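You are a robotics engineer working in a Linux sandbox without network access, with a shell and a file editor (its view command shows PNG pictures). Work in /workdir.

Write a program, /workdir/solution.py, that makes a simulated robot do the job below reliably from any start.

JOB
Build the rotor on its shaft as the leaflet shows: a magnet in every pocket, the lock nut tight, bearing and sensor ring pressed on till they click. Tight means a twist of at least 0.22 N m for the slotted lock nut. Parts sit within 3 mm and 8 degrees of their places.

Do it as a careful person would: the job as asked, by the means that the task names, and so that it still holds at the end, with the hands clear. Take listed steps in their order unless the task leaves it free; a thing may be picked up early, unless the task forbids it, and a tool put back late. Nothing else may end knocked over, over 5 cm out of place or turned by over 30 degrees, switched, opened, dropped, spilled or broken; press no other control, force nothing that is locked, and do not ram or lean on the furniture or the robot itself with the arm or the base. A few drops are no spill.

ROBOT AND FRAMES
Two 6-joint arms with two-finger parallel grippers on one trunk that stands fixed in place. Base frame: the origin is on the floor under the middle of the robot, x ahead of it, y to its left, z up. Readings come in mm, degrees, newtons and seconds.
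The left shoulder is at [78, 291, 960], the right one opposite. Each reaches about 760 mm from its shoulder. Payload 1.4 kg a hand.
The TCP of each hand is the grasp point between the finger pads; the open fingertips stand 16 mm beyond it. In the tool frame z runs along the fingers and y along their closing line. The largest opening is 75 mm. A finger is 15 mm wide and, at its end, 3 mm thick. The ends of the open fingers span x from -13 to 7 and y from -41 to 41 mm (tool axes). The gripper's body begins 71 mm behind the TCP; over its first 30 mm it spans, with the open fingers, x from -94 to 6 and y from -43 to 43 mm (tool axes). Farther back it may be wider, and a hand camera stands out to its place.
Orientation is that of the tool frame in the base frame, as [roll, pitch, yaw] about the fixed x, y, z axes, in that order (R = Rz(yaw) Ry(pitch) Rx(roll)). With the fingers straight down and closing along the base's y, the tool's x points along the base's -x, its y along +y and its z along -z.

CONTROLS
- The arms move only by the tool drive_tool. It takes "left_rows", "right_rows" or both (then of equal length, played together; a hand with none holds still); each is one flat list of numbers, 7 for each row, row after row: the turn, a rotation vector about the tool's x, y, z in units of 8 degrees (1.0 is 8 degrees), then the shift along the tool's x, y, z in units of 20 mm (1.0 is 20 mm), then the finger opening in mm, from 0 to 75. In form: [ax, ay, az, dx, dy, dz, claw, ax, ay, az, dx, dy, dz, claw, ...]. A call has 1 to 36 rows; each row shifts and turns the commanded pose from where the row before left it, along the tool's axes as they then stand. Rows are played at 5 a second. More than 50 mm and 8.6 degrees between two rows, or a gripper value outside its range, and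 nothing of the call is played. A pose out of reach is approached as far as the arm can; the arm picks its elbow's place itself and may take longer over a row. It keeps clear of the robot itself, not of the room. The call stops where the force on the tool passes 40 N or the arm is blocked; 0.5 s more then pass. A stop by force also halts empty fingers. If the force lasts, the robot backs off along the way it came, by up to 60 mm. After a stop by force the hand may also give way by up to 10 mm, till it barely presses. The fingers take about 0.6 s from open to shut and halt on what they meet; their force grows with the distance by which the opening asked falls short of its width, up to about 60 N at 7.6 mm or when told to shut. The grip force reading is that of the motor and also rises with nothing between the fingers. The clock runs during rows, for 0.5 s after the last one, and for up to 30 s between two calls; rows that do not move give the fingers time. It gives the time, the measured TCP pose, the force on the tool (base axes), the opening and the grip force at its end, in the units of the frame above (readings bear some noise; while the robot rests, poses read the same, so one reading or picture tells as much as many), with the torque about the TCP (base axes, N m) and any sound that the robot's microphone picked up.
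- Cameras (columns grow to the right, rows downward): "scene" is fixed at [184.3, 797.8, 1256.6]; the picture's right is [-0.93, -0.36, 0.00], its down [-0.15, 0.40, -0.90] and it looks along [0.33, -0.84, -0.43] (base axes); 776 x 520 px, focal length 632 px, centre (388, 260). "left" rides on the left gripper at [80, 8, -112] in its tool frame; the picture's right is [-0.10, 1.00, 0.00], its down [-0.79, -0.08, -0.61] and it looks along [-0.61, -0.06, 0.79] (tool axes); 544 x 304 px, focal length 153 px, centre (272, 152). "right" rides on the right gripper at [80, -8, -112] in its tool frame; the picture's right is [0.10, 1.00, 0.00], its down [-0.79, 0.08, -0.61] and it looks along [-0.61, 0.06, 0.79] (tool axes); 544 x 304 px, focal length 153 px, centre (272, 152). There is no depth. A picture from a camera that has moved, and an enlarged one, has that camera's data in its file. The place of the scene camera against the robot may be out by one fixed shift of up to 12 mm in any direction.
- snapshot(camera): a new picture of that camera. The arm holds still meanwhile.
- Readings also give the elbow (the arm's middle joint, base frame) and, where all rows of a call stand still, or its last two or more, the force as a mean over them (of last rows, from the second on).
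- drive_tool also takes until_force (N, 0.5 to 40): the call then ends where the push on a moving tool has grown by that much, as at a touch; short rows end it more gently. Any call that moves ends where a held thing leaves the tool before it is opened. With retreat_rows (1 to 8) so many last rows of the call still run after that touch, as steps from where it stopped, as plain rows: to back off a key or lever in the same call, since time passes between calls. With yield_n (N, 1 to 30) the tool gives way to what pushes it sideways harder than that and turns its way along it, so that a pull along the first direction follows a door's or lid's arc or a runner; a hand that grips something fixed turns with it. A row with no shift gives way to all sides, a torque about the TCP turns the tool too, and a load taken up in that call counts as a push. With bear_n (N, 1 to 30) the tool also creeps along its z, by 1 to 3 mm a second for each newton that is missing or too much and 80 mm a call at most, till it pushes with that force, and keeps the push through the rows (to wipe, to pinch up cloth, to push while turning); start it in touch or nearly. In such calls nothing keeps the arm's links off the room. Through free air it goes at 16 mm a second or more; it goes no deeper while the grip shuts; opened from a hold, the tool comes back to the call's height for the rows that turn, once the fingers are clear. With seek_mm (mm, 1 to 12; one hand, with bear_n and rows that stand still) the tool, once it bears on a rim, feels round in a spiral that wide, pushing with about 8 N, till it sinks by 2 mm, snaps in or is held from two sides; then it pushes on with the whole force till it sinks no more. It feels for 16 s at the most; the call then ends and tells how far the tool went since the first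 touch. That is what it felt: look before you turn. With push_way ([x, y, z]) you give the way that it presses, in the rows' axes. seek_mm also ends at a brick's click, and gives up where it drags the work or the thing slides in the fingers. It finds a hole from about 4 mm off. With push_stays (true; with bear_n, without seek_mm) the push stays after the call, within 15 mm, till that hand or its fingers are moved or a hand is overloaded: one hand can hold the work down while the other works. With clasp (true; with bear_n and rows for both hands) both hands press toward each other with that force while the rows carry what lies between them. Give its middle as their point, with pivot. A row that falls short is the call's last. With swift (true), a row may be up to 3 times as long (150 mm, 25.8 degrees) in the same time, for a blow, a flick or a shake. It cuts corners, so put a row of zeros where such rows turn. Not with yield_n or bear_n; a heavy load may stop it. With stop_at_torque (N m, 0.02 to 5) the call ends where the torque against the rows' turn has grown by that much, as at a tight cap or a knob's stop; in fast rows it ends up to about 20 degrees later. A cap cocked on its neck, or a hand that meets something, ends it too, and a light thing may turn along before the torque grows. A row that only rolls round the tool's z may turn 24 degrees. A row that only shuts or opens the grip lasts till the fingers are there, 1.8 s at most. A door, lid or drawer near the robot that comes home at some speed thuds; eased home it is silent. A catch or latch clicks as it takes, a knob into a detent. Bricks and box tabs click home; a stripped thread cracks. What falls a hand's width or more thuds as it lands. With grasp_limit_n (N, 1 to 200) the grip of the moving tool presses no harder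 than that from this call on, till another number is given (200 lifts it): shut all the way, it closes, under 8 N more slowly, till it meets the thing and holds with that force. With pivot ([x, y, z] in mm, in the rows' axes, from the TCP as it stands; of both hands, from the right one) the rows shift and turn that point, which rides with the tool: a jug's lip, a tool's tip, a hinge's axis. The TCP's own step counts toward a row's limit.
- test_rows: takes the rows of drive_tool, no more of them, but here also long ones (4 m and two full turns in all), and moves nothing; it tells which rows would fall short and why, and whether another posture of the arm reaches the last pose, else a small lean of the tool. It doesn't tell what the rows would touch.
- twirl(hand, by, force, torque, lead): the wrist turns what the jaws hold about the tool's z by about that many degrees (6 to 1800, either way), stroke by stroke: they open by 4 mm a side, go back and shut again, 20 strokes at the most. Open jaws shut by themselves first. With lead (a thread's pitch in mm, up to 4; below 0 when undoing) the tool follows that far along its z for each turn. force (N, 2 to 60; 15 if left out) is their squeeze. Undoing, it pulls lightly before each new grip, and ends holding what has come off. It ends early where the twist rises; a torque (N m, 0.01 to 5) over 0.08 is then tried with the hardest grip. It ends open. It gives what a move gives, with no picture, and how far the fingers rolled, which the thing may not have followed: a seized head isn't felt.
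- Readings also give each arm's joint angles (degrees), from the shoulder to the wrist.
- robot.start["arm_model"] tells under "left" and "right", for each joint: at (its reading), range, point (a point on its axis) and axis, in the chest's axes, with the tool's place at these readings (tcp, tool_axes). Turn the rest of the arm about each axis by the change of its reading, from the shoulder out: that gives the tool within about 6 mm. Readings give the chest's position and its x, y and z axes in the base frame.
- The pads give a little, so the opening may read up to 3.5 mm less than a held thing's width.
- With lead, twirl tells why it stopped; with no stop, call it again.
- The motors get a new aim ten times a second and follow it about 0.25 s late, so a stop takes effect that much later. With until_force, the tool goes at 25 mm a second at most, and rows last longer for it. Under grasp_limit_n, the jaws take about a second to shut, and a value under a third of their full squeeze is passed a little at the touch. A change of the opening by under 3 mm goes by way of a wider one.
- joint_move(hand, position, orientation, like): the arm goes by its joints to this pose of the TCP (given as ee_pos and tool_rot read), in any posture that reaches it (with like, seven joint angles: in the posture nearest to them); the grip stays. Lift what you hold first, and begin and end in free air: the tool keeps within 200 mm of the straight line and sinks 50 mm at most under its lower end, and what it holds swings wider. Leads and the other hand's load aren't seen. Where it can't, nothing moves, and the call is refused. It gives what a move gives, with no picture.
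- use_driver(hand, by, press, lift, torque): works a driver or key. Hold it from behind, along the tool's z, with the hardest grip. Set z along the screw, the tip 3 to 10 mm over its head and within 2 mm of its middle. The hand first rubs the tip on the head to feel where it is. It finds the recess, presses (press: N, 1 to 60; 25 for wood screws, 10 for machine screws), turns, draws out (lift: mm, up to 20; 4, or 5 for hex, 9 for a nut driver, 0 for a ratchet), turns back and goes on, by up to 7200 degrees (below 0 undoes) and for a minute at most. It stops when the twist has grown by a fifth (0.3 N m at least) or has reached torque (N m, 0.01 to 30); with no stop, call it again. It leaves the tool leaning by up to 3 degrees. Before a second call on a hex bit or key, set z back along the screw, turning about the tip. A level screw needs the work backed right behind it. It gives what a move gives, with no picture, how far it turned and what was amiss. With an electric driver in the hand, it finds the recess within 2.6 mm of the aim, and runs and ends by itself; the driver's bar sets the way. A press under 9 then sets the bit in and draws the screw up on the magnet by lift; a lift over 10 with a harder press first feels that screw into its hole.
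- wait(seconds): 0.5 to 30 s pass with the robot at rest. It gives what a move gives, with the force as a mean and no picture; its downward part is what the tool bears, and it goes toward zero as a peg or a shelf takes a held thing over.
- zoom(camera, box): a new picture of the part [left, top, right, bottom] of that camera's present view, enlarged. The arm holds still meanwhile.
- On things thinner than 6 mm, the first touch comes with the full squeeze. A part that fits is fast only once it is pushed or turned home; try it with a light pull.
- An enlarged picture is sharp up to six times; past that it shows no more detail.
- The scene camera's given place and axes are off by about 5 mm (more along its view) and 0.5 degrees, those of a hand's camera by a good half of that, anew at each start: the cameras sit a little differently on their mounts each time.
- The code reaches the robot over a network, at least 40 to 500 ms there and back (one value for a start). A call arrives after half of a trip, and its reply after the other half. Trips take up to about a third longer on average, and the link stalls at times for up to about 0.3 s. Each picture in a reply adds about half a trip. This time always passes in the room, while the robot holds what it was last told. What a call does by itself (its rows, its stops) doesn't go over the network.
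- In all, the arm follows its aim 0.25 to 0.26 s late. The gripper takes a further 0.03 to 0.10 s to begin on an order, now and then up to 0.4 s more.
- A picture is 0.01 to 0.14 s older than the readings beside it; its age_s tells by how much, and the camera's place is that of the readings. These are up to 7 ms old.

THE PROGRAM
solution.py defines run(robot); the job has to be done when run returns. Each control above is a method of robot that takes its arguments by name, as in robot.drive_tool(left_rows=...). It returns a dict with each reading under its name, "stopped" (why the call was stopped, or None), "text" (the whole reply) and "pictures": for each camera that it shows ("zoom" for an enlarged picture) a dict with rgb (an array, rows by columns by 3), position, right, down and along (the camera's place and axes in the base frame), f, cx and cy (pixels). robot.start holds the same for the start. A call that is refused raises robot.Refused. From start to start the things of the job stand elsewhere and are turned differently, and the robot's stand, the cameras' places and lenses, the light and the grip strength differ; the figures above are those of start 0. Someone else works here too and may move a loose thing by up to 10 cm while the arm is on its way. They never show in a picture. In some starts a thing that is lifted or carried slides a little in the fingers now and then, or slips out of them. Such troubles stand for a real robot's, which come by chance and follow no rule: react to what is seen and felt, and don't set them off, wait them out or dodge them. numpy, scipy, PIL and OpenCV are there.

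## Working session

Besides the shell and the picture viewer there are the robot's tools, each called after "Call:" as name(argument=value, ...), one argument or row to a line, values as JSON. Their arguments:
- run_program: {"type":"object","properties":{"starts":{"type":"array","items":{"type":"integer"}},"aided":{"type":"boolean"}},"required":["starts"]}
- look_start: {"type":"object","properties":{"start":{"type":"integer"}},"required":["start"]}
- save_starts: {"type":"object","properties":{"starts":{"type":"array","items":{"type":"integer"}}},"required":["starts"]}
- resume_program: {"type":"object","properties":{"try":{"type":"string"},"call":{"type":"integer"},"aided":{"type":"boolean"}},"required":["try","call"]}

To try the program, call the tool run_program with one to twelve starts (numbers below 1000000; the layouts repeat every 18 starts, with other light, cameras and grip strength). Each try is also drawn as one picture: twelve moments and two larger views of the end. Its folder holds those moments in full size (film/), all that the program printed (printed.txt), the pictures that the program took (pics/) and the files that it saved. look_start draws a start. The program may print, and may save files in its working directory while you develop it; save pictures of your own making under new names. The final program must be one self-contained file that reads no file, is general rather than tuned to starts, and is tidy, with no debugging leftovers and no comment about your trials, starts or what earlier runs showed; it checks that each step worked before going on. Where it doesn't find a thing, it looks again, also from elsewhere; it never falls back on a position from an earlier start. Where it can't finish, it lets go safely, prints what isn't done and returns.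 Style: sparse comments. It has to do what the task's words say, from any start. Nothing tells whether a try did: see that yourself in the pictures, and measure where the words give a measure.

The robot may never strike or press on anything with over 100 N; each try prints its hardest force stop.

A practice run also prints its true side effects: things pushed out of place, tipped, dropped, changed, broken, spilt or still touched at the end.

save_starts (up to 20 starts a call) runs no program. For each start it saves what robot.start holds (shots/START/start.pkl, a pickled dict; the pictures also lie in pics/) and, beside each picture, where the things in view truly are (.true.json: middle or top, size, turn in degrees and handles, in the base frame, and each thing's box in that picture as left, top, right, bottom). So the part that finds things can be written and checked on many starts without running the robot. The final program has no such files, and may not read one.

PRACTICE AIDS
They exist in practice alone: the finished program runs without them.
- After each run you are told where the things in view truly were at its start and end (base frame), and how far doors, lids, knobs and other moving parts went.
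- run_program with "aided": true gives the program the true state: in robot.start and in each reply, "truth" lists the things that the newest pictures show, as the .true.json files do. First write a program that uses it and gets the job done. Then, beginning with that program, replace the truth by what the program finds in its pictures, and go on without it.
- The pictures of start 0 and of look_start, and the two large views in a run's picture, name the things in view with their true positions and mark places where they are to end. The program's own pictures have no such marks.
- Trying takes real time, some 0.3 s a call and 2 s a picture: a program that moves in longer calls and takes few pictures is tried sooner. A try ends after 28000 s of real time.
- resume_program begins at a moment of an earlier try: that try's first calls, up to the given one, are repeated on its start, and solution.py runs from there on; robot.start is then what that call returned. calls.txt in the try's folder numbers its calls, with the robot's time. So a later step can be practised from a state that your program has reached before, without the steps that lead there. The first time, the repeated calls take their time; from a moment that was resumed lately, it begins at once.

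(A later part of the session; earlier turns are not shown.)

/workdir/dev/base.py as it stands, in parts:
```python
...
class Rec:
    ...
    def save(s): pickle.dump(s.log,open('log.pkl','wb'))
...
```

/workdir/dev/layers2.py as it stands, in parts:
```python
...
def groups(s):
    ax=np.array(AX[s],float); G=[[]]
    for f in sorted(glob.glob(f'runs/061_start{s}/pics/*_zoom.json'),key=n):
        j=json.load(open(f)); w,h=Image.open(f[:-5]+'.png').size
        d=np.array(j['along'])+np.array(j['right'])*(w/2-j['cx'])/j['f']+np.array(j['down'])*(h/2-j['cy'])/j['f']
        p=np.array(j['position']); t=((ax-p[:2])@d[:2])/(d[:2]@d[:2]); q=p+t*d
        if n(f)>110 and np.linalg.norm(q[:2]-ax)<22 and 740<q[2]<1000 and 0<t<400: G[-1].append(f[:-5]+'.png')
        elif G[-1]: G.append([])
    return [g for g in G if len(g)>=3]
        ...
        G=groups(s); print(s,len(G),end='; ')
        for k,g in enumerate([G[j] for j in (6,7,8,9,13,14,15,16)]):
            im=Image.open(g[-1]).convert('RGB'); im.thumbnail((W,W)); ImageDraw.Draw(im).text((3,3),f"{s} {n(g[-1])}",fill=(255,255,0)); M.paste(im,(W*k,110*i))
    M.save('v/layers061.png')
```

Call:
run_program(
  starts=[247,248,249,250,251,252,253,254,255,256,257,258],
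)

```text
start 247: the program ran to its end; ended at 1336 s after 676 calls; force stops 0; side effects: none; picture: runs/063_start247/film.png
truly, at the start (base frame, mm): balance disc middle [357.0, 338.0, 744.0], turned 77.0 degrees; lamination stack middle [664.0, 131.0, 753.0], turned 20.0 degrees; magnet blank middle [490.0, 253.0, 756.0], turned 29.0 degrees; magnet blank middle [513.0, 211.0, 756.0], turned 29.0 degrees; magnet blank middle [536.0, 169.0, 756.0], turned 29.0 degrees; magnet blank middle [532.0, 276.0, 756.0], turned 29.0 degrees; magnet blank middle [555.0, 234.0, 756.0], turned 29.0 degrees; magnet blank middle [578.0, 192.0, 756.0], turned 29.0 degrees; lamination stack middle [394.0, -30.0, 753.0], turned -39.0 degrees; magnet blank middle [454.0, -177.0, 756.0], turned 5.0 degrees; magnet blank middle [458.0, -225.0, 756.0], turned 5.0 degrees; magnet blank middle [462.0, -273.0, 756.0], turned 5.0 degrees; magnet blank middle [501.0, -173.0, 756.0], turned 5.0 degrees; magnet blank middle [506.0, -221.0, 756.0], turned 5.0 degrees; magnet blank middle [510.0, -268.0, 756.0], turned 5.0 degrees; balance disc middle [533.0, -396.0, 744.0], turned -6.0 degrees
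truly, at the end (base frame, mm): balance disc middle [530.0, 0.0, 795.0], turned -90.0 degrees; lamination stack middle [530.0, 0.0, 838.0], turned -89.0 degrees; magnet blank middle [519.0, 19.0, 839.0], turned -59.0 degrees; magnet blank middle [541.0, 19.0, 839.0], turned 61.0 degrees; lamination stack middle [530.0, 0.0, 812.0], turned -89.0 degrees; magnet blank middle [541.0, 19.0, 813.0], turned 61.0 degrees; magnet blank middle [509.0, 0.0, 839.0], turned 0.0 degrees; balance disc middle [530.0, 0.0, 855.0], turned -88.0 degrees; slotted lock nut middle [530.0, 0.0, 864.0], turned 72.0 degrees; rotor bearing middle [530.0, 0.0, 877.0], turned -34.0 degrees; sensor ring middle [530.0, 0.0, 889.0], turned -68.0 degrees; rotor shaft middle [530.0, 0.0, 824.0], turned -90.0 degrees; magnet holder middle [481.0, -223.0, 746.0], turned -85.0 degrees
The lock nut is tight at 0.80 N m.
The bearing has clicked home.
The ring has clicked home.
The rotor is built.

start 248: the program ran to its end; ended at 1550 s after 812 calls; force stops 0; side effects: none; picture: runs/063_start248/film.png
truly, at the start (base frame, mm): balance disc middle [403.0, 111.0, 744.0], turned 147.0 degrees; lamination stack middle [458.0, 556.0, 753.0], turned 75.0 degrees; magnet blank middle [479.0, 401.0, 756.0], turned -21.0 degrees; magnet blank middle [462.0, 357.0, 756.0], turned -21.0 degrees; magnet blank middle [445.0, 312.0, 756.0], turned -21.0 degrees; magnet blank middle [524.0, 384.0, 756.0], turned -21.0 degrees; magnet blank middle [507.0, 340.0, 756.0], turned -21.0 degrees; magnet blank middle [490.0, 295.0, 756.0], turned -21.0 degrees; lamination stack middle [335.0, 275.0, 753.0], turned 90.0 degrees; magnet blank middle [401.0, -59.0, 756.0], turned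 35.0 degrees; magnet blank middle [429.0, -98.0, 756.0], turned 35.0 degrees; magnet blank middle [456.0, -138.0, 756.0], turned 35.0 degrees; magnet blank middle [441.0, -32.0, 756.0], turned 35.0 degrees; magnet blank middle [468.0, -71.0, 756.0], turned 35.0 degrees; magnet blank middle [495.0, -110.0, 756.0], turned 35.0 degrees; balance disc middle [590.0, 1.0, 744.0], turned 123.0 degrees
truly, at the end (base frame, mm): balance disc middle [530.0, 150.0, 795.0], turned -90.0 degrees; lamination stack middle [530.0, 150.0, 812.0], turned -90.0 degrees; magnet blank middle [551.0, 150.0, 813.0], turned 0.0 degrees; magnet blank middle [541.0, 131.0, 813.0], turned -60.0 degrees; magnet blank middle [552.0, 149.0, 839.0], turned -1.0 degrees; magnet blank middle [508.0, 150.0, 839.0], turned -2.0 degrees; magnet blank middle [519.0, 168.0, 813.0], turned -60.0 degrees; magnet blank middle [509.0, 150.0, 813.0], turned 0.0 degrees; lamination stack middle [530.0, 150.0, 838.0], turned -91.0 degrees; balance disc middle [530.0, 150.0, 855.0], turned -91.0 degrees; slotted lock nut middle [530.0, 150.0, 864.0], turned -147.0 degrees; rotor bearing middle [530.0, 150.0, 877.0], turned -55.0 degrees; sensor ring middle [530.0, 150.0, 889.0], turned -141.0 degrees; rotor shaft middle [530.0, 150.0, 824.0], turned -91.0 degrees; magnet holder middle [483.0, 348.0, 746.0], turned -111.0 degrees; magnet holder middle [447.0, -83.0, 746.0], turned -55.0 degrees
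Trying again: a nut is not where it was
The lock nut is tight at 0.84 N m.
The bearing has clicked home.
The ring has clicked home.
The rotor is built.

start 249: the program ran to its end; ended at 1328 s after 707 calls; force stops 0; side effects: none; picture: runs/063_start249/film.png
truly, at the start (base frame, mm): balance disc middle [524.0, 172.0, 744.0], turned -15.0 degrees; lamination stack middle [366.0, 22.0, 753.0], turned 175.0 degrees; magnet blank middle [374.0, 302.0, 756.0], turned -15.0 degrees; magnet blank middle [362.0, 256.0, 756.0], turned -15.0 degrees; magnet blank middle [350.0, 209.0, 756.0], turned -15.0 degrees; magnet blank middle [420.0, 290.0, 756.0], turned -15.0 degrees; magnet blank middle [408.0, 244.0, 756.0], turned -15.0 degrees; magnet blank middle [396.0, 197.0, 756.0], turned -15.0 degrees; lamination stack middle [331.0, -61.0, 753.0], turned -15.0 degrees; magnet blank middle [355.0, -135.0, 756.0], turned 1.0 degrees; magnet blank middle [356.0, -183.0, 756.0], turned 1.0 degrees; magnet blank middle [357.0, -231.0, 756.0], turned 1.0 degrees; magnet blank middle [403.0, -134.0, 756.0], turned 1.0 degrees; magnet blank middle [404.0, -182.0, 756.0], turned 1.0 degrees; magnet blank middle [405.0, -230.0, 756.0], turned 1.0 degrees; balance disc middle [489.0, -92.0, 744.0], turned -41.0 degrees
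truly, at the end (base frame, mm): balance disc middle [480.0, 0.0, 855.0], turned -89.0 degrees; lamination stack middle [480.0, 0.0, 838.0], turned -90.0 degrees; magnet blank middle [502.0, 0.0, 813.0], turned 0.0 degrees; magnet blank middle [491.0, -19.0, 813.0], turned -60.0 degrees; magnet blank middle [491.0, -18.0, 839.0], turned -60.0 degrees; magnet blank middle [459.0, 0.0, 813.0], turned 0.0 degrees; magnet blank middle [469.0, 19.0, 813.0], turned -60.0 degrees; magnet blank middle [469.0, 18.0, 839.0], turned -60.0 degrees; lamination stack middle [480.0, 0.0, 812.0], turned -90.0 degrees; balance disc middle [480.0, 0.0, 795.0], turned -90.0 degrees; slotted lock nut middle [480.0, 0.0, 864.0], turned 57.0 degrees; rotor bearing middle [480.0, 0.0, 877.0], turned 14.0 degrees; sensor ring middle [480.0, 0.0, 889.0], turned 89.0 degrees; magnet holder middle [380.0, -183.0, 746.0], turned -89.0 degrees; rotor shaft middle [480.0, 0.0, 824.0], turned -91.0 degrees; magnet holder middle [386.0, 249.0, 746.0], turned -105.0 degrees
Trying again: a disc is not where it was
The lock nut is tight at 0.81 N m.
The bearing has clicked home.
The ring has clicked home.
The rotor is built.

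start 250: the program ran to its end; ended at 1766 s after 816 calls; force stops 0; side effects: none; picture: runs/063_start250/film.png
truly, at the start (base frame, mm): balance disc middle [358.0, 327.0, 744.0], turned 38.0 degrees; lamination stack middle [366.0, 23.0, 753.0], turned 127.0 degrees; magnet blank middle [519.0, 271.0, 756.0], turned 29.0 degrees; magnet blank middle [542.0, 229.0, 756.0], turned 29.0 degrees; magnet blank middle [565.0, 187.0, 756.0], turned 29.0 degrees; magnet blank middle [561.0, 294.0, 756.0], turned 29.0 degrees; magnet blank middle [584.0, 252.0, 756.0], turned 29.0 degrees; magnet blank middle [607.0, 210.0, 756.0], turned 29.0 degrees; lamination stack middle [672.0, -422.0, 753.0], turned -87.0 degrees; magnet blank middle [433.0, -119.0, 756.0], turned -7.0 degrees; magnet blank middle [428.0, -167.0, 756.0], turned -7.0 degrees; magnet blank middle [422.0, -215.0, 756.0], turned -7.0 degrees; magnet blank middle [481.0, -125.0, 756.0], turned -7.0 degrees; magnet blank middle [475.0, -173.0, 756.0], turned -7.0 degrees; magnet blank middle [470.0, -221.0, 756.0], turned -7.0 degrees; balance disc middle [613.0, 19.0, 744.0], turned -117.0 degrees
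truly, at the end (base frame, mm): balance disc middle [530.0, 0.0, 855.0], turned -86.0 degrees; lamination stack middle [530.0, 0.0, 812.0], turned -92.0 degrees; magnet blank middle [509.0, 1.0, 813.0], turned -1.0 degrees; magnet blank middle [519.0, -19.0, 839.0], turned 59.0 degrees; magnet blank middle [541.0, 18.0, 839.0], turned 59.0 degrees; magnet blank middle [520.0, 19.0, 813.0], turned -62.0 degrees; magnet blank middle [552.0, 0.0, 813.0], turned -1.0 degrees; magnet blank middle [541.0, -19.0, 813.0], turned -62.0 degrees; lamination stack middle [530.0, 0.0, 838.0], turned -91.0 degrees; balance disc middle [530.0, 0.0, 795.0], turned -91.0 degrees; slotted lock nut middle [530.0, 0.0, 864.0], turned -73.0 degrees; rotor bearing middle [530.0, 0.0, 877.0], turned 125.0 degrees; sensor ring middle [530.0, 0.0, 889.0], turned -115.0 degrees; magnet holder middle [451.0, -169.0, 746.0], turned -96.0 degrees; rotor shaft middle [530.0, 0.0, 824.0], turned -91.0 degrees
Trying again: a stack is not where it was
Trying again: the right hand is far off its aim
Trying again: a disc slipped out of the left hand
The lock nut is tight at 0.74 N m.
The bearing has clicked home.
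The ring has clicked home.
The rotor is built.

start 251: the program ran to its end; ended at 1346 s after 702 calls; force stops 0; side effects: none; picture: runs/063_start251/film.png
truly, at the start (base frame, mm): balance disc middle [655.0, 238.0, 744.0], turned 129.0 degrees; lamination stack middle [640.0, -2.0, 753.0], turned 64.0 degrees; magnet blank middle [494.0, 250.0, 756.0], turned 11.0 degrees; magnet blank middle [504.0, 202.0, 756.0], turned 11.0 degrees; magnet blank middle [513.0, 155.0, 756.0], turned 11.0 degrees; magnet blank middle [542.0, 259.0, 756.0], turned 11.0 degrees; magnet blank middle [551.0, 212.0, 756.0], turned 11.0 degrees; magnet blank middle [560.0, 164.0, 756.0], turned 11.0 degrees; lamination stack middle [405.0, -73.0, 753.0], turned 12.0 degrees; magnet blank middle [471.0, -209.0, 756.0], turned 23.0 degrees; magnet blank middle [489.0, -253.0, 756.0], turned 23.0 degrees; magnet blank middle [508.0, -297.0, 756.0], turned 23.0 degrees; magnet blank middle [515.0, -190.0, 756.0], turned 23.0 degrees; magnet blank middle [534.0, -234.0, 756.0], turned 23.0 degrees; magnet blank middle [552.0, -278.0, 756.0], turned 23.0 degrees; balance disc middle [665.0, -131.0, 744.0], turned -101.0 degrees
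truly, at the end (base frame, mm): balance disc middle [530.0, -50.0, 855.0], turned -88.0 degrees; lamination stack middle [530.0, -50.0, 838.0], turned -90.0 degrees; magnet blank middle [519.0, -31.0, 839.0], turned -60.0 degrees; magnet blank middle [541.0, -31.0, 839.0], turned 60.0 degrees; magnet blank middle [541.0, -31.0, 813.0], turned 61.0 degrees; magnet blank middle [519.0, -32.0, 813.0], turned -59.0 degrees; magnet blank middle [509.0, -51.0, 813.0], turned 1.0 degrees; magnet blank middle [520.0, -69.0, 813.0], turned 61.0 degrees; lamination stack middle [530.0, -50.0, 812.0], turned -89.0 degrees; balance disc middle [530.0, -50.0, 795.0], turned -89.0 degrees; slotted lock nut middle [530.0, -50.0, 864.0], turned -131.0 degrees; rotor bearing middle [530.0, -50.0, 877.0], turned -167.0 degrees; sensor ring middle [530.0, -50.0, 889.0], turned -100.0 degrees; rotor shaft middle [530.0, -50.0, 824.0], turned -90.0 degrees; magnet holder middle [510.0, -241.0, 746.0], turned -66.0 degrees
The lock nut is tight at 0.70 N m.
The bearing has clicked home.
The ring has clicked home.
The rotor is built.

start 252: the program ran to its end; ended at 1479 s after 694 calls; force stops 0; side effects: none; picture: runs/063_start252/film.png
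truly, at the start (base frame, mm): balance disc middle [587.0, 90.0, 744.0], turned -92.0 degrees; lamination stack middle [512.0, 292.0, 753.0], turned 83.0 degrees; magnet blank middle [313.0, 284.0, 756.0], turned -18.0 degrees; magnet blank middle [299.0, 238.0, 756.0], turned -18.0 degrees; magnet blank middle [284.0, 192.0, 756.0], turned -18.0 degrees; magnet blank middle [359.0, 269.0, 756.0], turned -18.0 degrees; magnet blank middle [344.0, 224.0, 756.0], turned -18.0 degrees; magnet blank middle [330.0, 178.0, 756.0], turned -18.0 degrees; lamination stack middle [427.0, -228.0, 753.0], turned -92.0 degrees; magnet blank middle [412.0, -28.0, 756.0], turned 7.0 degrees; magnet blank middle [418.0, -75.0, 756.0], turned 7.0 degrees; magnet blank middle [424.0, -123.0, 756.0], turned 7.0 degrees; magnet blank middle [460.0, -22.0, 756.0], turned 7.0 degrees; magnet blank middle [465.0, -69.0, 756.0], turned 7.0 degrees; magnet blank middle [471.0, -117.0, 756.0], turned 7.0 degrees; balance disc middle [301.0, -160.0, 744.0], turned 87.0 degrees
truly, at the end (base frame, mm): balance disc middle [480.0, 100.0, 795.0], turned -91.0 degrees; lamination stack middle [480.0, 100.0, 838.0], turned -91.0 degrees; magnet blank middle [468.0, 81.0, 813.0], turned -123.0 degrees; magnet blank middle [469.0, 119.0, 813.0], turned -62.0 degrees; magnet blank middle [491.0, 118.0, 813.0], turned 59.0 degrees; magnet blank middle [458.0, 100.0, 813.0], turned -1.0 degrees; magnet blank middle [490.0, 81.0, 839.0], turned -61.0 degrees; magnet blank middle [502.0, 100.0, 839.0], turned -1.0 degrees; lamination stack middle [480.0, 100.0, 812.0], turned -91.0 degrees; balance disc middle [480.0, 100.0, 855.0], turned -91.0 degrees; slotted lock nut middle [480.0, 100.0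, 864.0], turned 107.0 degrees; rotor bearing middle [480.0, 100.0, 877.0], turned -141.0 degrees; sensor ring middle [480.0, 100.0, 889.0], turned 142.0 degrees; magnet holder middle [441.0, -70.0, 746.0], turned -83.0 degrees; rotor shaft middle [480.0, 100.0, 824.0], turned -91.0 degrees; magnet holder middle [322.0, 231.0, 746.0], turned -108.0 degrees
Trying again: a nut slipped out of the left hand
The lock nut is tight at 0.64 N m.
The bearing has clicked home.
The ring has clicked home.
The rotor is built.

start 253: the program ran to its end; ended at 1346 s after 708 calls; force stops 0; side effects: none; picture: runs/063_start253/film.png
truly, at the start (base frame, mm): balance disc middle [519.0, 290.0, 744.0], turned 81.0 degrees; lamination stack middle [505.0, 190.0, 753.0], turned 72.0 degrees; magnet blank middle [303.0, 133.0, 756.0], turned 19.0 degrees; magnet blank middle [318.0, 87.0, 756.0], turned 19.0 degrees; magnet blank middle [334.0, 42.0, 756.0], turned 19.0 degrees; magnet blank middle [348.0, 148.0, 756.0], turned 19.0 degrees; magnet blank middle [364.0, 103.0, 756.0], turned 19.0 degrees; magnet blank middle [380.0, 58.0, 756.0], turned 19.0 degrees; lamination stack middle [491.0, -112.0, 753.0], turned -104.0 degrees; magnet blank middle [447.0, -202.0, 756.0], turned 3.0 degrees; magnet blank middle [449.0, -250.0, 756.0], turned 3.0 degrees; magnet blank middle [451.0, -298.0, 756.0], turned 3.0 degrees; magnet blank middle [494.0, -200.0, 756.0], turned 3.0 degrees; magnet blank middle [497.0, -248.0, 756.0], turned 3.0 degrees; magnet blank middle [499.0, -296.0, 756.0], turned 3.0 degrees; balance disc middle [328.0, -216.0, 744.0], turned 120.0 degrees
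truly, at the end (base frame, mm): balance disc middle [480.0, 0.0, 855.0], turned -89.0 degrees; lamination stack middle [480.0, 0.0, 838.0], turned -91.0 degrees; magnet blank middle [469.0, 19.0, 839.0], turned -61.0 degrees; magnet blank middle [491.0, 18.0, 839.0], turned 59.0 degrees; magnet blank middle [469.0, 19.0, 813.0], turned -60.0 degrees; magnet blank middle [490.0, -19.0, 839.0], turned -61.0 degrees; magnet blank middle [490.0, -19.0, 813.0], turned -60.0 degrees; lamination stack middle [480.0, 0.0, 812.0], turned -90.0 degrees; balance disc middle [480.0, 0.0, 795.0], turned -92.0 degrees; slotted lock nut middle [480.0, 0.0, 864.0], turned 35.0 degrees; rotor bearing middle [480.0, 0.0, 877.0], turned 31.0 degrees; sensor ring middle [480.0, 0.0, 889.0], turned -3.0 degrees; rotor shaft middle [480.0, 0.0, 824.0], turned -91.0 degrees; magnet holder middle [473.0, -249.0, 746.0], turned -87.0 degrees; magnet holder middle [341.0, 96.0, 746.0], turned -70.0 degrees
Trying again: a disc slipped out of the right hand
The lock nut is tight at 0.65 N m.
The bearing has clicked home.
The ring has clicked home.
The rotor is built.

start 254: the program ran to its end; ended at 1410 s after 729 calls; force stops 0; side effects: none; picture: runs/063_start254/film.png
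truly, at the start (base frame, mm): balance disc middle [505.0, 477.0, 744.0], turned -70.0 degrees; lamination stack middle [545.0, 281.0, 753.0], turned -167.0 degrees; magnet blank middle [402.0, 301.0, 756.0], turned -8.0 degrees; magnet blank middle [395.0, 253.0, 756.0], turned -8.0 degrees; magnet blank middle [456.0, 342.0, 756.0], turned -8.0 degrees; magnet blank middle [449.0, 294.0, 756.0], turned -8.0 degrees; magnet blank middle [443.0, 247.0, 756.0], turned -8.0 degrees; lamination stack middle [392.0, 134.0, 753.0], turned 71.0 degrees; magnet blank middle [420.0, -72.0, 756.0], turned 5.0 degrees; magnet blank middle [424.0, -119.0, 756.0], turned 5.0 degrees; magnet blank middle [428.0, -167.0, 756.0], turned 5.0 degrees; magnet blank middle [468.0, -67.0, 756.0], turned 5.0 degrees; magnet blank middle [472.0, -115.0, 756.0], turned 5.0 degrees; magnet blank middle [476.0, -163.0, 756.0], turned 5.0 degrees; balance disc middle [580.0, -76.0, 744.0], turned -178.0 degrees; slotted lock nut middle [748.0, -154.0, 745.0], turned 20.0 degrees
truly, at the end (base frame, mm): balance disc middle [530.0, 100.0, 795.0], turned -91.0 degrees; lamination stack middle [530.0, 100.0, 812.0], turned -90.0 degrees; magnet blank middle [552.0, 100.0, 813.0], turned 0.0 degrees; magnet blank middle [541.0, 82.0, 813.0], turned -60.0 degrees; magnet blank middle [551.0, 100.0, 839.0], turned -2.0 degrees; magnet blank middle [508.0, 101.0, 839.0], turned -2.0 degrees; magnet blank middle [520.0, 118.0, 813.0], turned -60.0 degrees; magnet blank middle [509.0, 100.0, 813.0], turned -1.0 degrees; lamination stack middle [530.0, 100.0, 838.0], turned -92.0 degrees; balance disc middle [530.0, 100.0, 855.0], turned -93.0 degrees; slotted lock nut middle [530.0, 100.0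, 864.0], turned 67.0 degrees; rotor bearing middle [530.0, 100.0, 877.0], turned -142.0 degrees; sensor ring middle [530.0, 100.0, 889.0], turned 83.0 degrees; magnet holder middle [426.0, 298.0, 746.0], turned -98.0 degrees; rotor shaft middle [530.0, 100.0, 824.0], turned -91.0 degrees; magnet holder middle [447.0, -117.0, 746.0], turned -85.0 degrees
Trying again: a nut slipped out of the right hand
Trying again: the right arm was stopped
The lock nut is tight at 0.79 N m.
The bearing has clicked home.
The ring has clicked home.
The rotor is built.

start 255: the program ran to its end; ended at 1358 s after 717 calls; force stops 0; side effects: none; picture: runs/063_start255/film.png
truly, at the start (base frame, mm): balance disc middle [495.0, 206.0, 744.0], turned -170.0 degrees; lamination stack middle [411.0, 492.0, 753.0], turned 11.0 degrees; magnet blank middle [293.0, 264.0, 756.0], turned 37.0 degrees; magnet blank middle [322.0, 226.0, 756.0], turned 37.0 degrees; magnet blank middle [350.0, 187.0, 756.0], turned 37.0 degrees; magnet blank middle [332.0, 293.0, 756.0], turned 37.0 degrees; magnet blank middle [360.0, 254.0, 756.0], turned 37.0 degrees; magnet blank middle [389.0, 216.0, 756.0], turned 37.0 degrees; lamination stack middle [469.0, -241.0, 753.0], turned -106.0 degrees; magnet blank middle [404.0, -57.0, 756.0], turned -16.0 degrees; magnet blank middle [391.0, -103.0, 756.0], turned -16.0 degrees; magnet blank middle [378.0, -149.0, 756.0], turned -16.0 degrees; magnet blank middle [450.0, -70.0, 756.0], turned -16.0 degrees; magnet blank middle [437.0, -116.0, 756.0], turned -16.0 degrees; magnet blank middle [424.0, -162.0, 756.0], turned -16.0 degrees; balance disc middle [360.0, 43.0, 744.0], turned 133.0 degrees
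truly, at the end (base frame, mm): balance disc middle [480.0, 100.0, 795.0], turned -91.0 degrees; lamination stack middle [480.0, 100.0, 812.0], turned -91.0 degrees; magnet blank middle [492.0, 119.0, 813.0], turned 59.0 degrees; magnet blank middle [491.0, 118.0, 839.0], turned 58.0 degrees; magnet blank middle [469.0, 82.0, 839.0], turned 58.0 degrees; magnet blank middle [490.0, 81.0, 839.0], turned -62.0 degrees; magnet blank middle [469.0, 119.0, 839.0], turned 118.0 degrees; magnet blank middle [469.0, 82.0, 813.0], turned 59.0 degrees; lamination stack middle [480.0, 100.0, 838.0], turned -92.0 degrees; magnet blank middle [491.0, 81.0, 813.0], turned -61.0 degrees; magnet blank middle [502.0, 100.0, 813.0], turned -1.0 degrees; magnet blank middle [469.0, 119.0, 813.0], turned -61.0 degrees; magnet blank middle [459.0, 101.0, 839.0], turned -2.0 degrees; magnet blank middle [459.0, 101.0, 813.0], turned -1.0 degrees; balance disc middle [480.0, 100.0, 855.0], turned -91.0 degrees; slotted lock nut middle [480.0, 100.0, 864.0], turned -137.0 degrees
The lock nut is tight at 0.64 N m.
The bearing has clicked home.
The ring has clicked home.
The rotor is built.

start 256: the program ran to its end; ended at 1890 s after 800 calls; force stops 0; side effects: none; picture: runs/063_start256/film.png
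truly, at the start (base frame, mm): balance disc middle [412.0, 336.0, 744.0], turned 146.0 degrees; lamination stack middle [439.0, 84.0, 753.0], turned 82.0 degrees; magnet blank middle [520.0, 287.0, 756.0], turned 36.0 degrees; magnet blank middle [548.0, 248.0, 756.0], turned 36.0 degrees; magnet blank middle [576.0, 209.0, 756.0], turned 36.0 degrees; magnet blank middle [559.0, 315.0, 756.0], turned 36.0 degrees; magnet blank middle [587.0, 276.0, 756.0], turned 36.0 degrees; magnet blank middle [615.0, 237.0, 756.0], turned 36.0 degrees; lamination stack middle [585.0, 122.0, 753.0], turned 75.0 degrees; magnet blank middle [371.0, -67.0, 756.0], turned -9.0 degrees; magnet blank middle [364.0, -114.0, 756.0], turned -9.0 degrees; magnet blank middle [357.0, -162.0, 756.0], turned -9.0 degrees; magnet blank middle [419.0, -74.0, 756.0], turned -9.0 degrees; magnet blank middle [412.0, -122.0, 756.0], turned -9.0 degrees; magnet blank middle [404.0, -169.0, 756.0], turned -9.0 degrees; balance disc middle [524.0, -189.0, 744.0], turned -140.0 degrees
truly, at the end (base frame, mm): balance disc middle [530.0, 50.0, 855.0], turned -90.0 degrees; lamination stack middle [530.0, 50.0, 812.0], turned -90.0 degrees; magnet blank middle [509.0, 50.0, 839.0], turned 0.0 degrees; magnet blank middle [519.0, 31.0, 839.0], turned 60.0 degrees; magnet blank middle [541.0, 31.0, 839.0], turned -60.0 degrees; magnet blank middle [551.0, 50.0, 813.0], turned 0.0 degrees; lamination stack middle [530.0, 50.0, 838.0], turned -90.0 degrees; balance disc middle [530.0, 50.0, 795.0], turned -90.0 degrees; slotted lock nut middle [530.0, 50.0, 864.0], turned -154.0 degrees; rotor bearing middle [530.0, 50.0, 877.0], turned 20.0 degrees; sensor ring middle [530.0, 50.0, 889.0],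 turned 20.0 degrees; rotor shaft middle [530.0, 50.0, 824.0], turned -90.0 degrees; magnet holder middle [565.0, 263.0, 746.0], turned -54.0 degrees; magnet holder middle [387.0, -115.0, 746.0], turned -99.0 degrees
The lock nut is tight at 0.58 N m.
The bearing has clicked home.
The ring has clicked home.
The rotor is built.

start 257: the program ran to its end; ended at 1816 s after 903 calls; force stops 0; side effects: none; picture: runs/063_start257/film.png
truly, at the start (base frame, mm): balance disc middle [591.0, 152.0, 744.0], turned 30.0 degrees; lamination stack middle [686.0, -100.0, 753.0], turned -161.0 degrees; magnet blank middle [454.0, 186.0, 756.0], turned -35.0 degrees; magnet blank middle [426.0, 146.0, 756.0], turned -35.0 degrees; magnet blank middle [399.0, 107.0, 756.0], turned -35.0 degrees; magnet blank middle [493.0, 158.0, 756.0], turned -35.0 degrees; magnet blank middle [466.0, 119.0, 756.0], turned -35.0 degrees; magnet blank middle [439.0, 80.0, 756.0], turned -35.0 degrees; lamination stack middle [378.0, -175.0, 753.0], turned 26.0 degrees; magnet blank middle [440.0, -295.0, 756.0], turned 14.0 degrees; magnet blank middle [452.0, -342.0, 756.0], turned 14.0 degrees; magnet blank middle [464.0, -388.0, 756.0], turned 14.0 degrees; magnet blank middle [487.0, -283.0, 756.0], turned 14.0 degrees; magnet blank middle [499.0, -330.0, 756.0], turned 14.0 degrees; magnet blank middle [510.0, -377.0, 756.0], turned 14.0 degrees; balance disc middle [638.0, -260.0, 744.0], turned 25.0 degrees
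truly, at the end (base frame, mm): balance disc middle [580.0, -100.0, 795.0], turned -89.0 degrees; lamination stack middle [580.0, -100.0, 838.0], turned -90.0 degrees; magnet blank middle [591.0, -82.0, 813.0], turned -118.0 degrees; magnet blank middle [569.0, -81.0, 839.0], turned -60.0 degrees; magnet blank middle [569.0, -119.0, 813.0], turned -119.0 degrees; magnet blank middle [569.0, -82.0, 813.0], turned -59.0 degrees; lamination stack middle [580.0, -100.0, 812.0], turned -89.0 degrees; balance disc middle [580.0, -100.0, 855.0], turned -89.0 degrees; slotted lock nut middle [580.0, -100.0, 864.0], turned 149.0 degrees; rotor bearing middle [580.0, -100.0, 877.0], turned 138.0 degrees; sensor ring middle [580.0, -100.0, 889.0], turned 75.0 degrees; magnet holder middle [474.0, -337.0, 746.0], turned -76.0 degrees; rotor shaft middle [580.0, -100.0, 824.0], turned -90.0 degrees; magnet holder middle [448.0, 130.0, 746.0], turned -123.0 degrees
Trying again: a nut does not go down the shaft
The lock nut is tight at 0.60 N m.
The bearing has clicked home.
The ring has clicked home.
The rotor is built.

start 258: the program ran to its end; ended at 1475 s after 742 calls; force stops 0; side effects: none; picture: runs/063_start258/film.png
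truly, at the start (base frame, mm): balance disc middle [415.0, 123.0, 744.0], turned 3.0 degrees; lamination stack middle [612.0, -23.0, 753.0], turned -99.0 degrees; magnet blank middle [529.0, 259.0, 756.0], turned -11.0 degrees; magnet blank middle [521.0, 212.0, 756.0], turned -11.0 degrees; magnet blank middle [512.0, 164.0, 756.0], turned -11.0 degrees; magnet blank middle [577.0, 250.0, 756.0], turned -11.0 degrees; magnet blank middle [568.0, 203.0, 756.0], turned -11.0 degrees; magnet blank middle [559.0, 156.0, 756.0], turned -11.0 degrees; lamination stack middle [551.0, -302.0, 753.0], turned 36.0 degrees; magnet blank middle [521.0, -109.0, 756.0], turned -11.0 degrees; magnet blank middle [512.0, -156.0, 756.0], turned -11.0 degrees; magnet blank middle [503.0, -203.0, 756.0], turned -11.0 degrees; magnet blank middle [568.0, -118.0, 756.0], turned -11.0 degrees; magnet blank middle [559.0, -165.0, 756.0], turned -11.0 degrees; magnet blank middle [550.0, -212.0, 756.0], turned -11.0 degrees; balance disc middle [694.0, -216.0, 744.0], turned 151.0 degrees
truly, at the end (base frame, mm): balance disc middle [530.0, 0.0, 795.0], turned -91.0 degrees; lamination stack middle [530.0, 0.0, 812.0], turned -91.0 degrees; magnet blank middle [541.0, 18.0, 839.0], turned -121.0 degrees; magnet blank middle [519.0, 18.0, 839.0], turned -61.0 degrees; magnet blank middle [541.0, 18.0, 813.0], turned 59.0 degrees; magnet blank middle [541.0, -18.0, 813.0], turned -61.0 degrees; magnet blank middle [520.0, 19.0, 813.0], turned -61.0 degrees; magnet blank middle [552.0, 0.0, 813.0], turned -2.0 degrees; lamination stack middle [530.0, 0.0, 838.0], turned -91.0 degrees; balance disc middle [530.0, 0.0, 855.0], turned -88.0 degrees; slotted lock nut middle [530.0,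 0.0, 864.0], turned -129.0 degrees; rotor bearing middle [530.0, 0.0, 877.0], turned -147.0 degrees; sensor ring middle [530.0, 0.0, 889.0], turned -127.0 degrees; rotor shaft middle [530.0, 0.0, 824.0], turned -91.0 degrees; magnet holder middle [542.0, 208.0, 746.0], turned -101.0 degrees; magnet holder middle [535.0, -161.0, 746.0], turned -101.0 degrees
The lock nut is tight at 0.92 N m.
The bearing has clicked home.
The ring has clicked home.
The rotor is built.
```

```bash
cd /workdir; cmp solution.py v/tidy_063.py && cmp solution.py runs/063_start247/solution.py && echo same
sed -e 's/061_start/063_start/; s/layers061/layers063/' -e 's/^AX=.*/AX={247:(530,0),248:(530,150),249:(480,0),250:(530,0),251:(530,-50),252:(480,100),253:(480,0),254:(530,100),255:(480,100),256:(530,50),257:(580,-100),258:(530,0)}/' -e 's/(6,7,8,9,13,14,15,16)/(5,6,7,8,12,13,14,15)/' dev/layers2.py > dev/layers3.py; python3 dev/layers3.py
python3 - <<'E'
from PIL import Image, ImageDraw
import glob
n=lambda f:int(f.split('/')[-1].split('_')[0])
M=Image.new('RGB',(390*4,250*6))
for i,s in enumerate(range(247,259)):
    a=Image.open(sorted(glob.glob(f'runs/063_start{s}/film/11_*.png'))[0]).convert('RGB').resize((390,244))
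    b=Image.open(sorted(glob.glob(f'runs/063_start{s}/pics/*_zoom.png'),key=n)[-1]).convert('RGB'); b.thumbnail((390,244))
    ImageDraw.Draw(a).text((4,4),str(s),fill=(255,0,0))
    M.paste(a,(780*(i%2),250*(i//2))); M.paste(b,(780*(i%2)+390,250*(i//2)))
M.save('v/end063.png')
E
for s in 250 254 257; do echo $s $(ls runs/063_start$s/pics | grep scene.png | sort -n | tr '\n' ' '); done
```

```text
same
247 19; 248 19; 249 19; 250 20; 251 18; 252 19; 253 19; 254 19; 255 19; 256 19; 257 20; 258 18; 250 000_scene.png 006_scene.png 073_scene.png 074_scene.png 111_scene.png 166_scene.png 325_scene.png 390_scene.png
254 000_scene.png 006_scene.png 069_scene.png 070_scene.png 551_scene.png
257 000_scene.png 006_scene.png 065_scene.png 066_scene.png 103_scene.png 114_scene.png 551_scene.png 671_scene.png
```

View /workdir/v/end063.png

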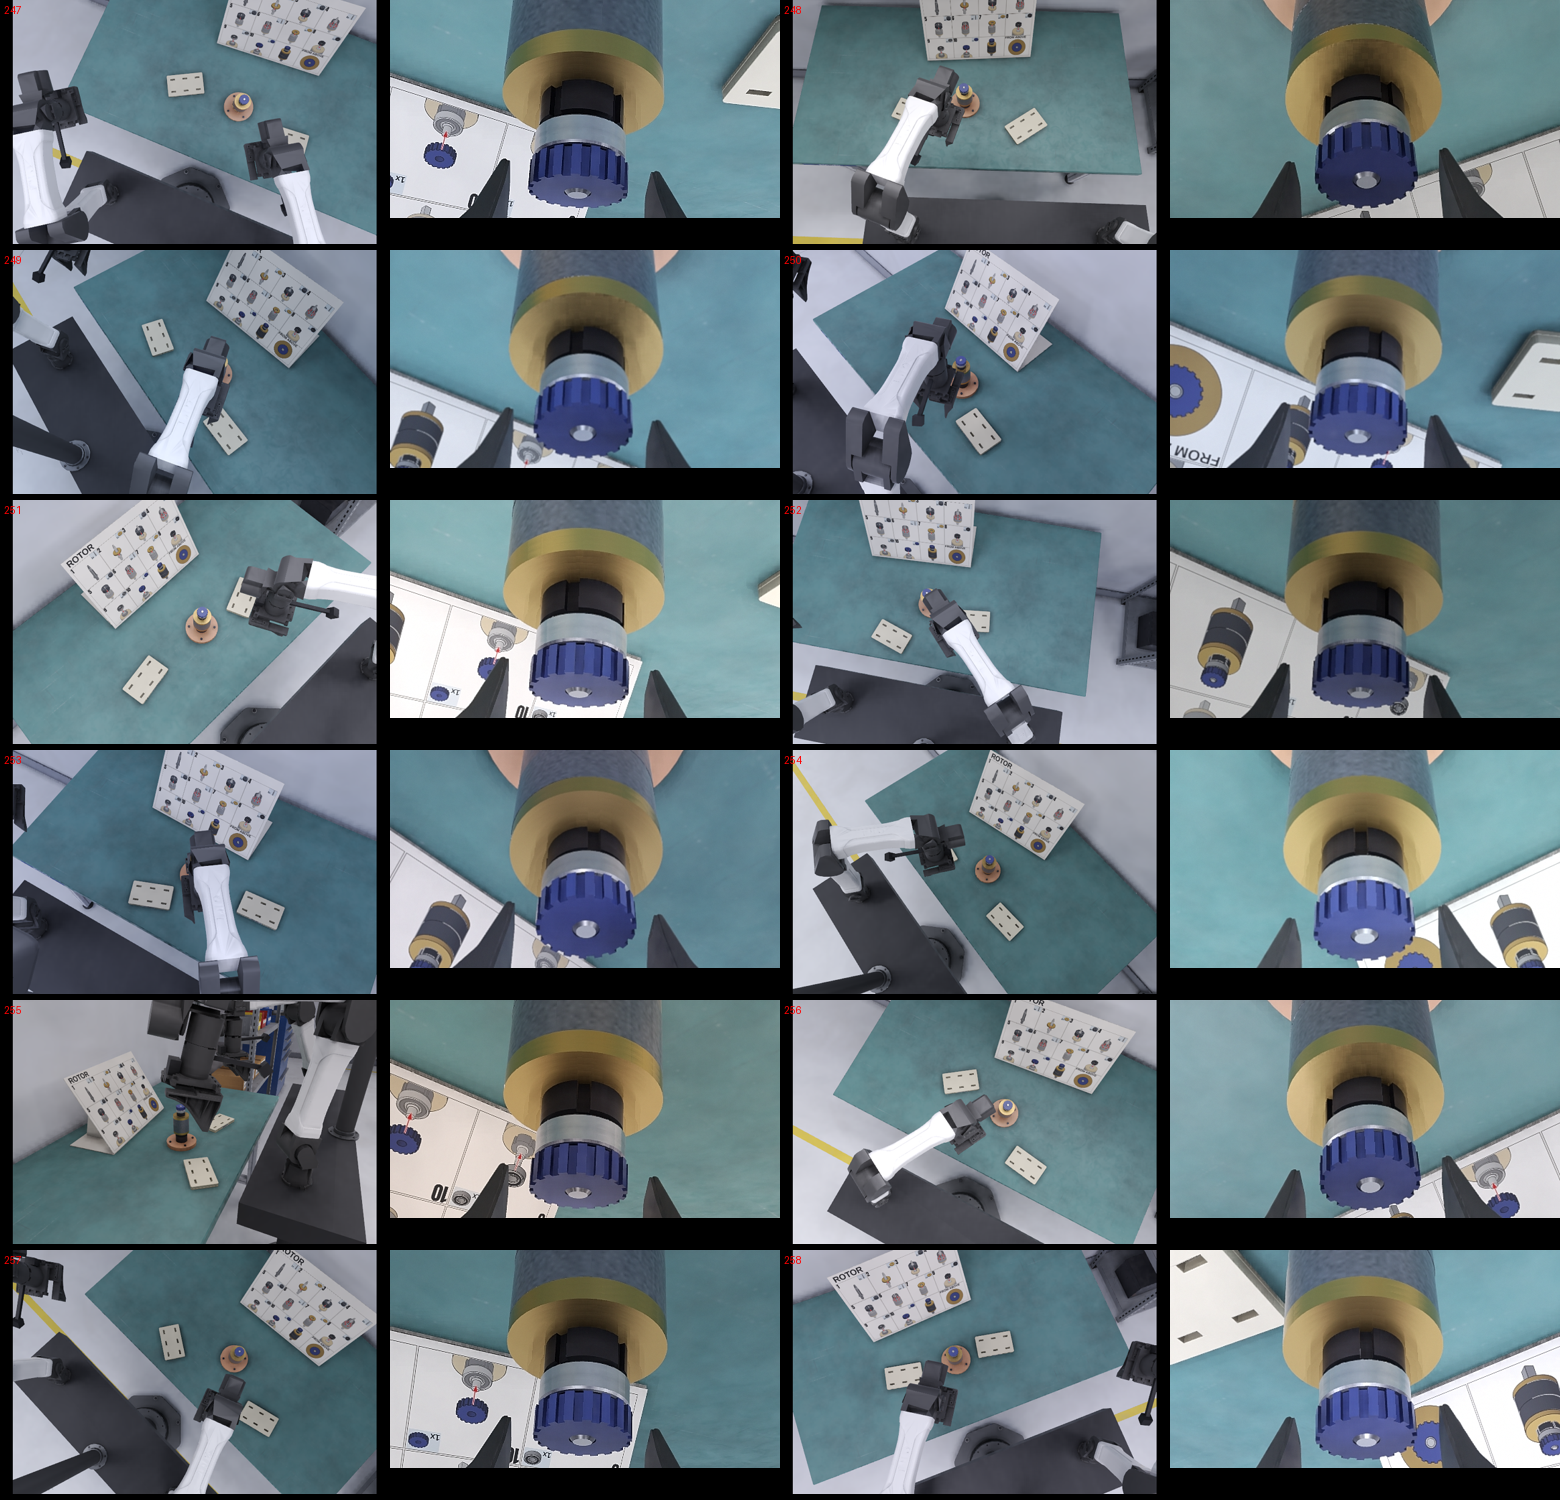

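View /workdir/v/layers063.png

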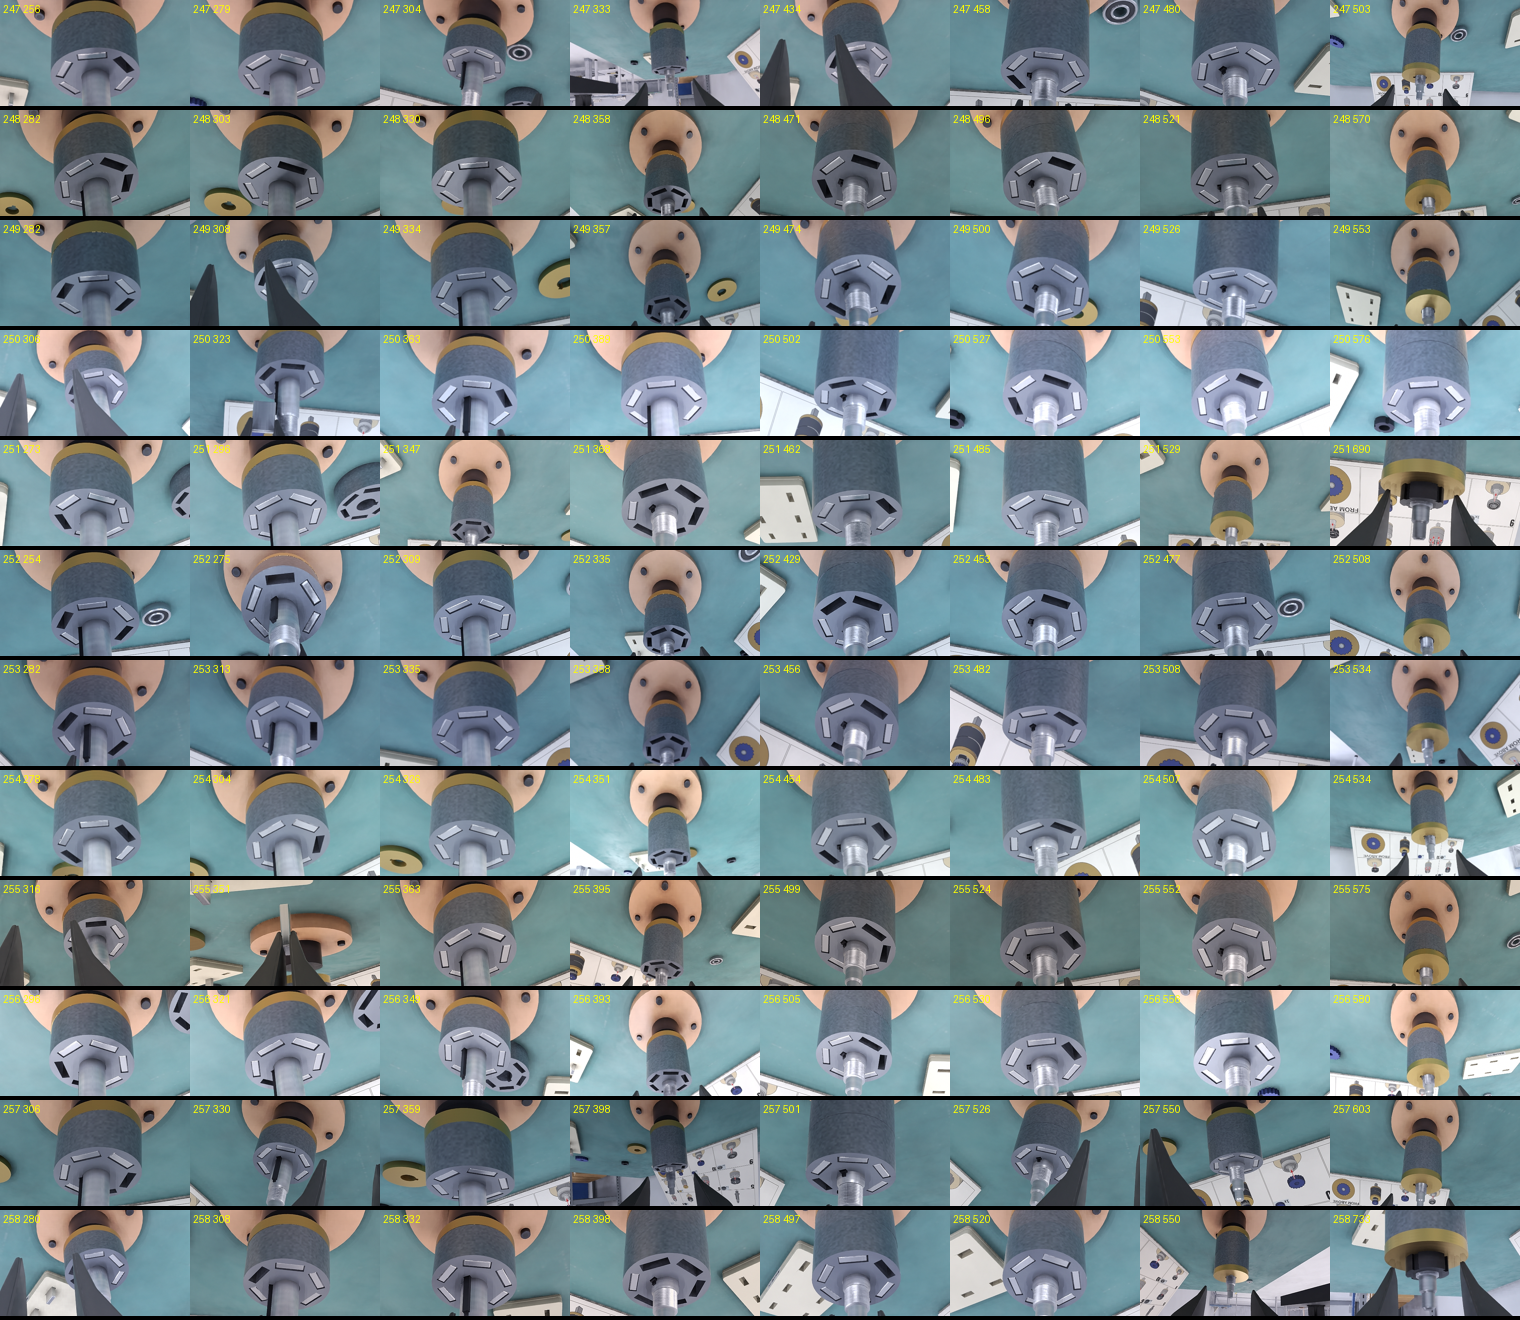

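```bash
cd /workdir; python3 - <<'E'
import glob
from PIL import Image, ImageDraw
n=lambda f:int(f.split('/')[-1].split('_')[0])
rows=[(258,344,362),(250,310,330),(254,535,562),(254,563,600),(257,620,648),(257,649,672)]
W=190;M=Image.new('RGB',(W*8,110*12));y=0
for s,a,b in rows:
    F=[f for f in sorted(glob.glob(f'runs/063_start{s}/pics/*.png'),key=n) if a<=n(f)<=b][:16]
    for i,f in enumerate(F):
        im=Image.open(f).convert('RGB'); im.thumbnail((W,108)); ImageDraw.Draw(im).text((3,3),f'{s} {n(f)}',fill=(255,0,0)); M.paste(im,(W*(i%8),110*(y+i//8)))
    y+=(len(F)+7)//8
M.crop((0,0,W*8,110*y)).save('v/a.png')
E
awk '$1>=490 && $1<=560' runs/063_start254/calls.txt | awk '{printf "%s:%s:%s ",$1,$2,substr($4,1,2)}'
```

```text
490:888.1:dr 491:888.3:zo 492:890.2:dr 493:891.7:dr 494:893.4:dr 495:894.9:dr 496:897.2:dr 497:901.1:dr 498:903.2:dr 499:903.3:zo 500:904.1:sn 501:917.1:dr 502:918.0:jo 503:918.2:zo 504:920.6:dr 505:920.8:zo 506:922.6:dr 507:924.1:dr 508:925.8:dr 509:927.3:dr 510:929.4:dr 511:929.5:zo 512:937.1:dr 513:937.9:dr 514:940.0:dr 515:946.4:dr 516:947.3:jo 517:953.1:dr 518:954.0:jo 519:954.1:zo 520:957.6:dr 521:958.4:jo 522:958.6:zo 523:962.0:dr 524:962.9:jo 525:963.1:zo 526:980.8:dr 527:981.7:jo 528:981.9:zo 529:984.4:dr 530:984.5:zo 531:986.6:dr 532:988.1:dr 533:989.6:dr 534:991.1:dr 535:993.1:dr 536:993.3:zo 537:998.3:dr 538:998.5:zo 539:1001.6:dr 540:1001.8:zo 541:1004.3:dr 542:1004.5:zo 543:1008.6:dr 544:1010.5:dr 545:1012.6:dr 546:1016.8:dr 547:1017.7:jo 548:1017.9:zo 549:1020.4:dr 550:1024.1:dr 551:1024.3:zo 552:1027.0:dr 553:1032.9:dr 554:1034.4:dr 555:1035.3:jo 556:1041.2:dr 557:1041.4:zo 558:1043.3:dr 559:1044.8:dr 560:1046.3:dr 
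```

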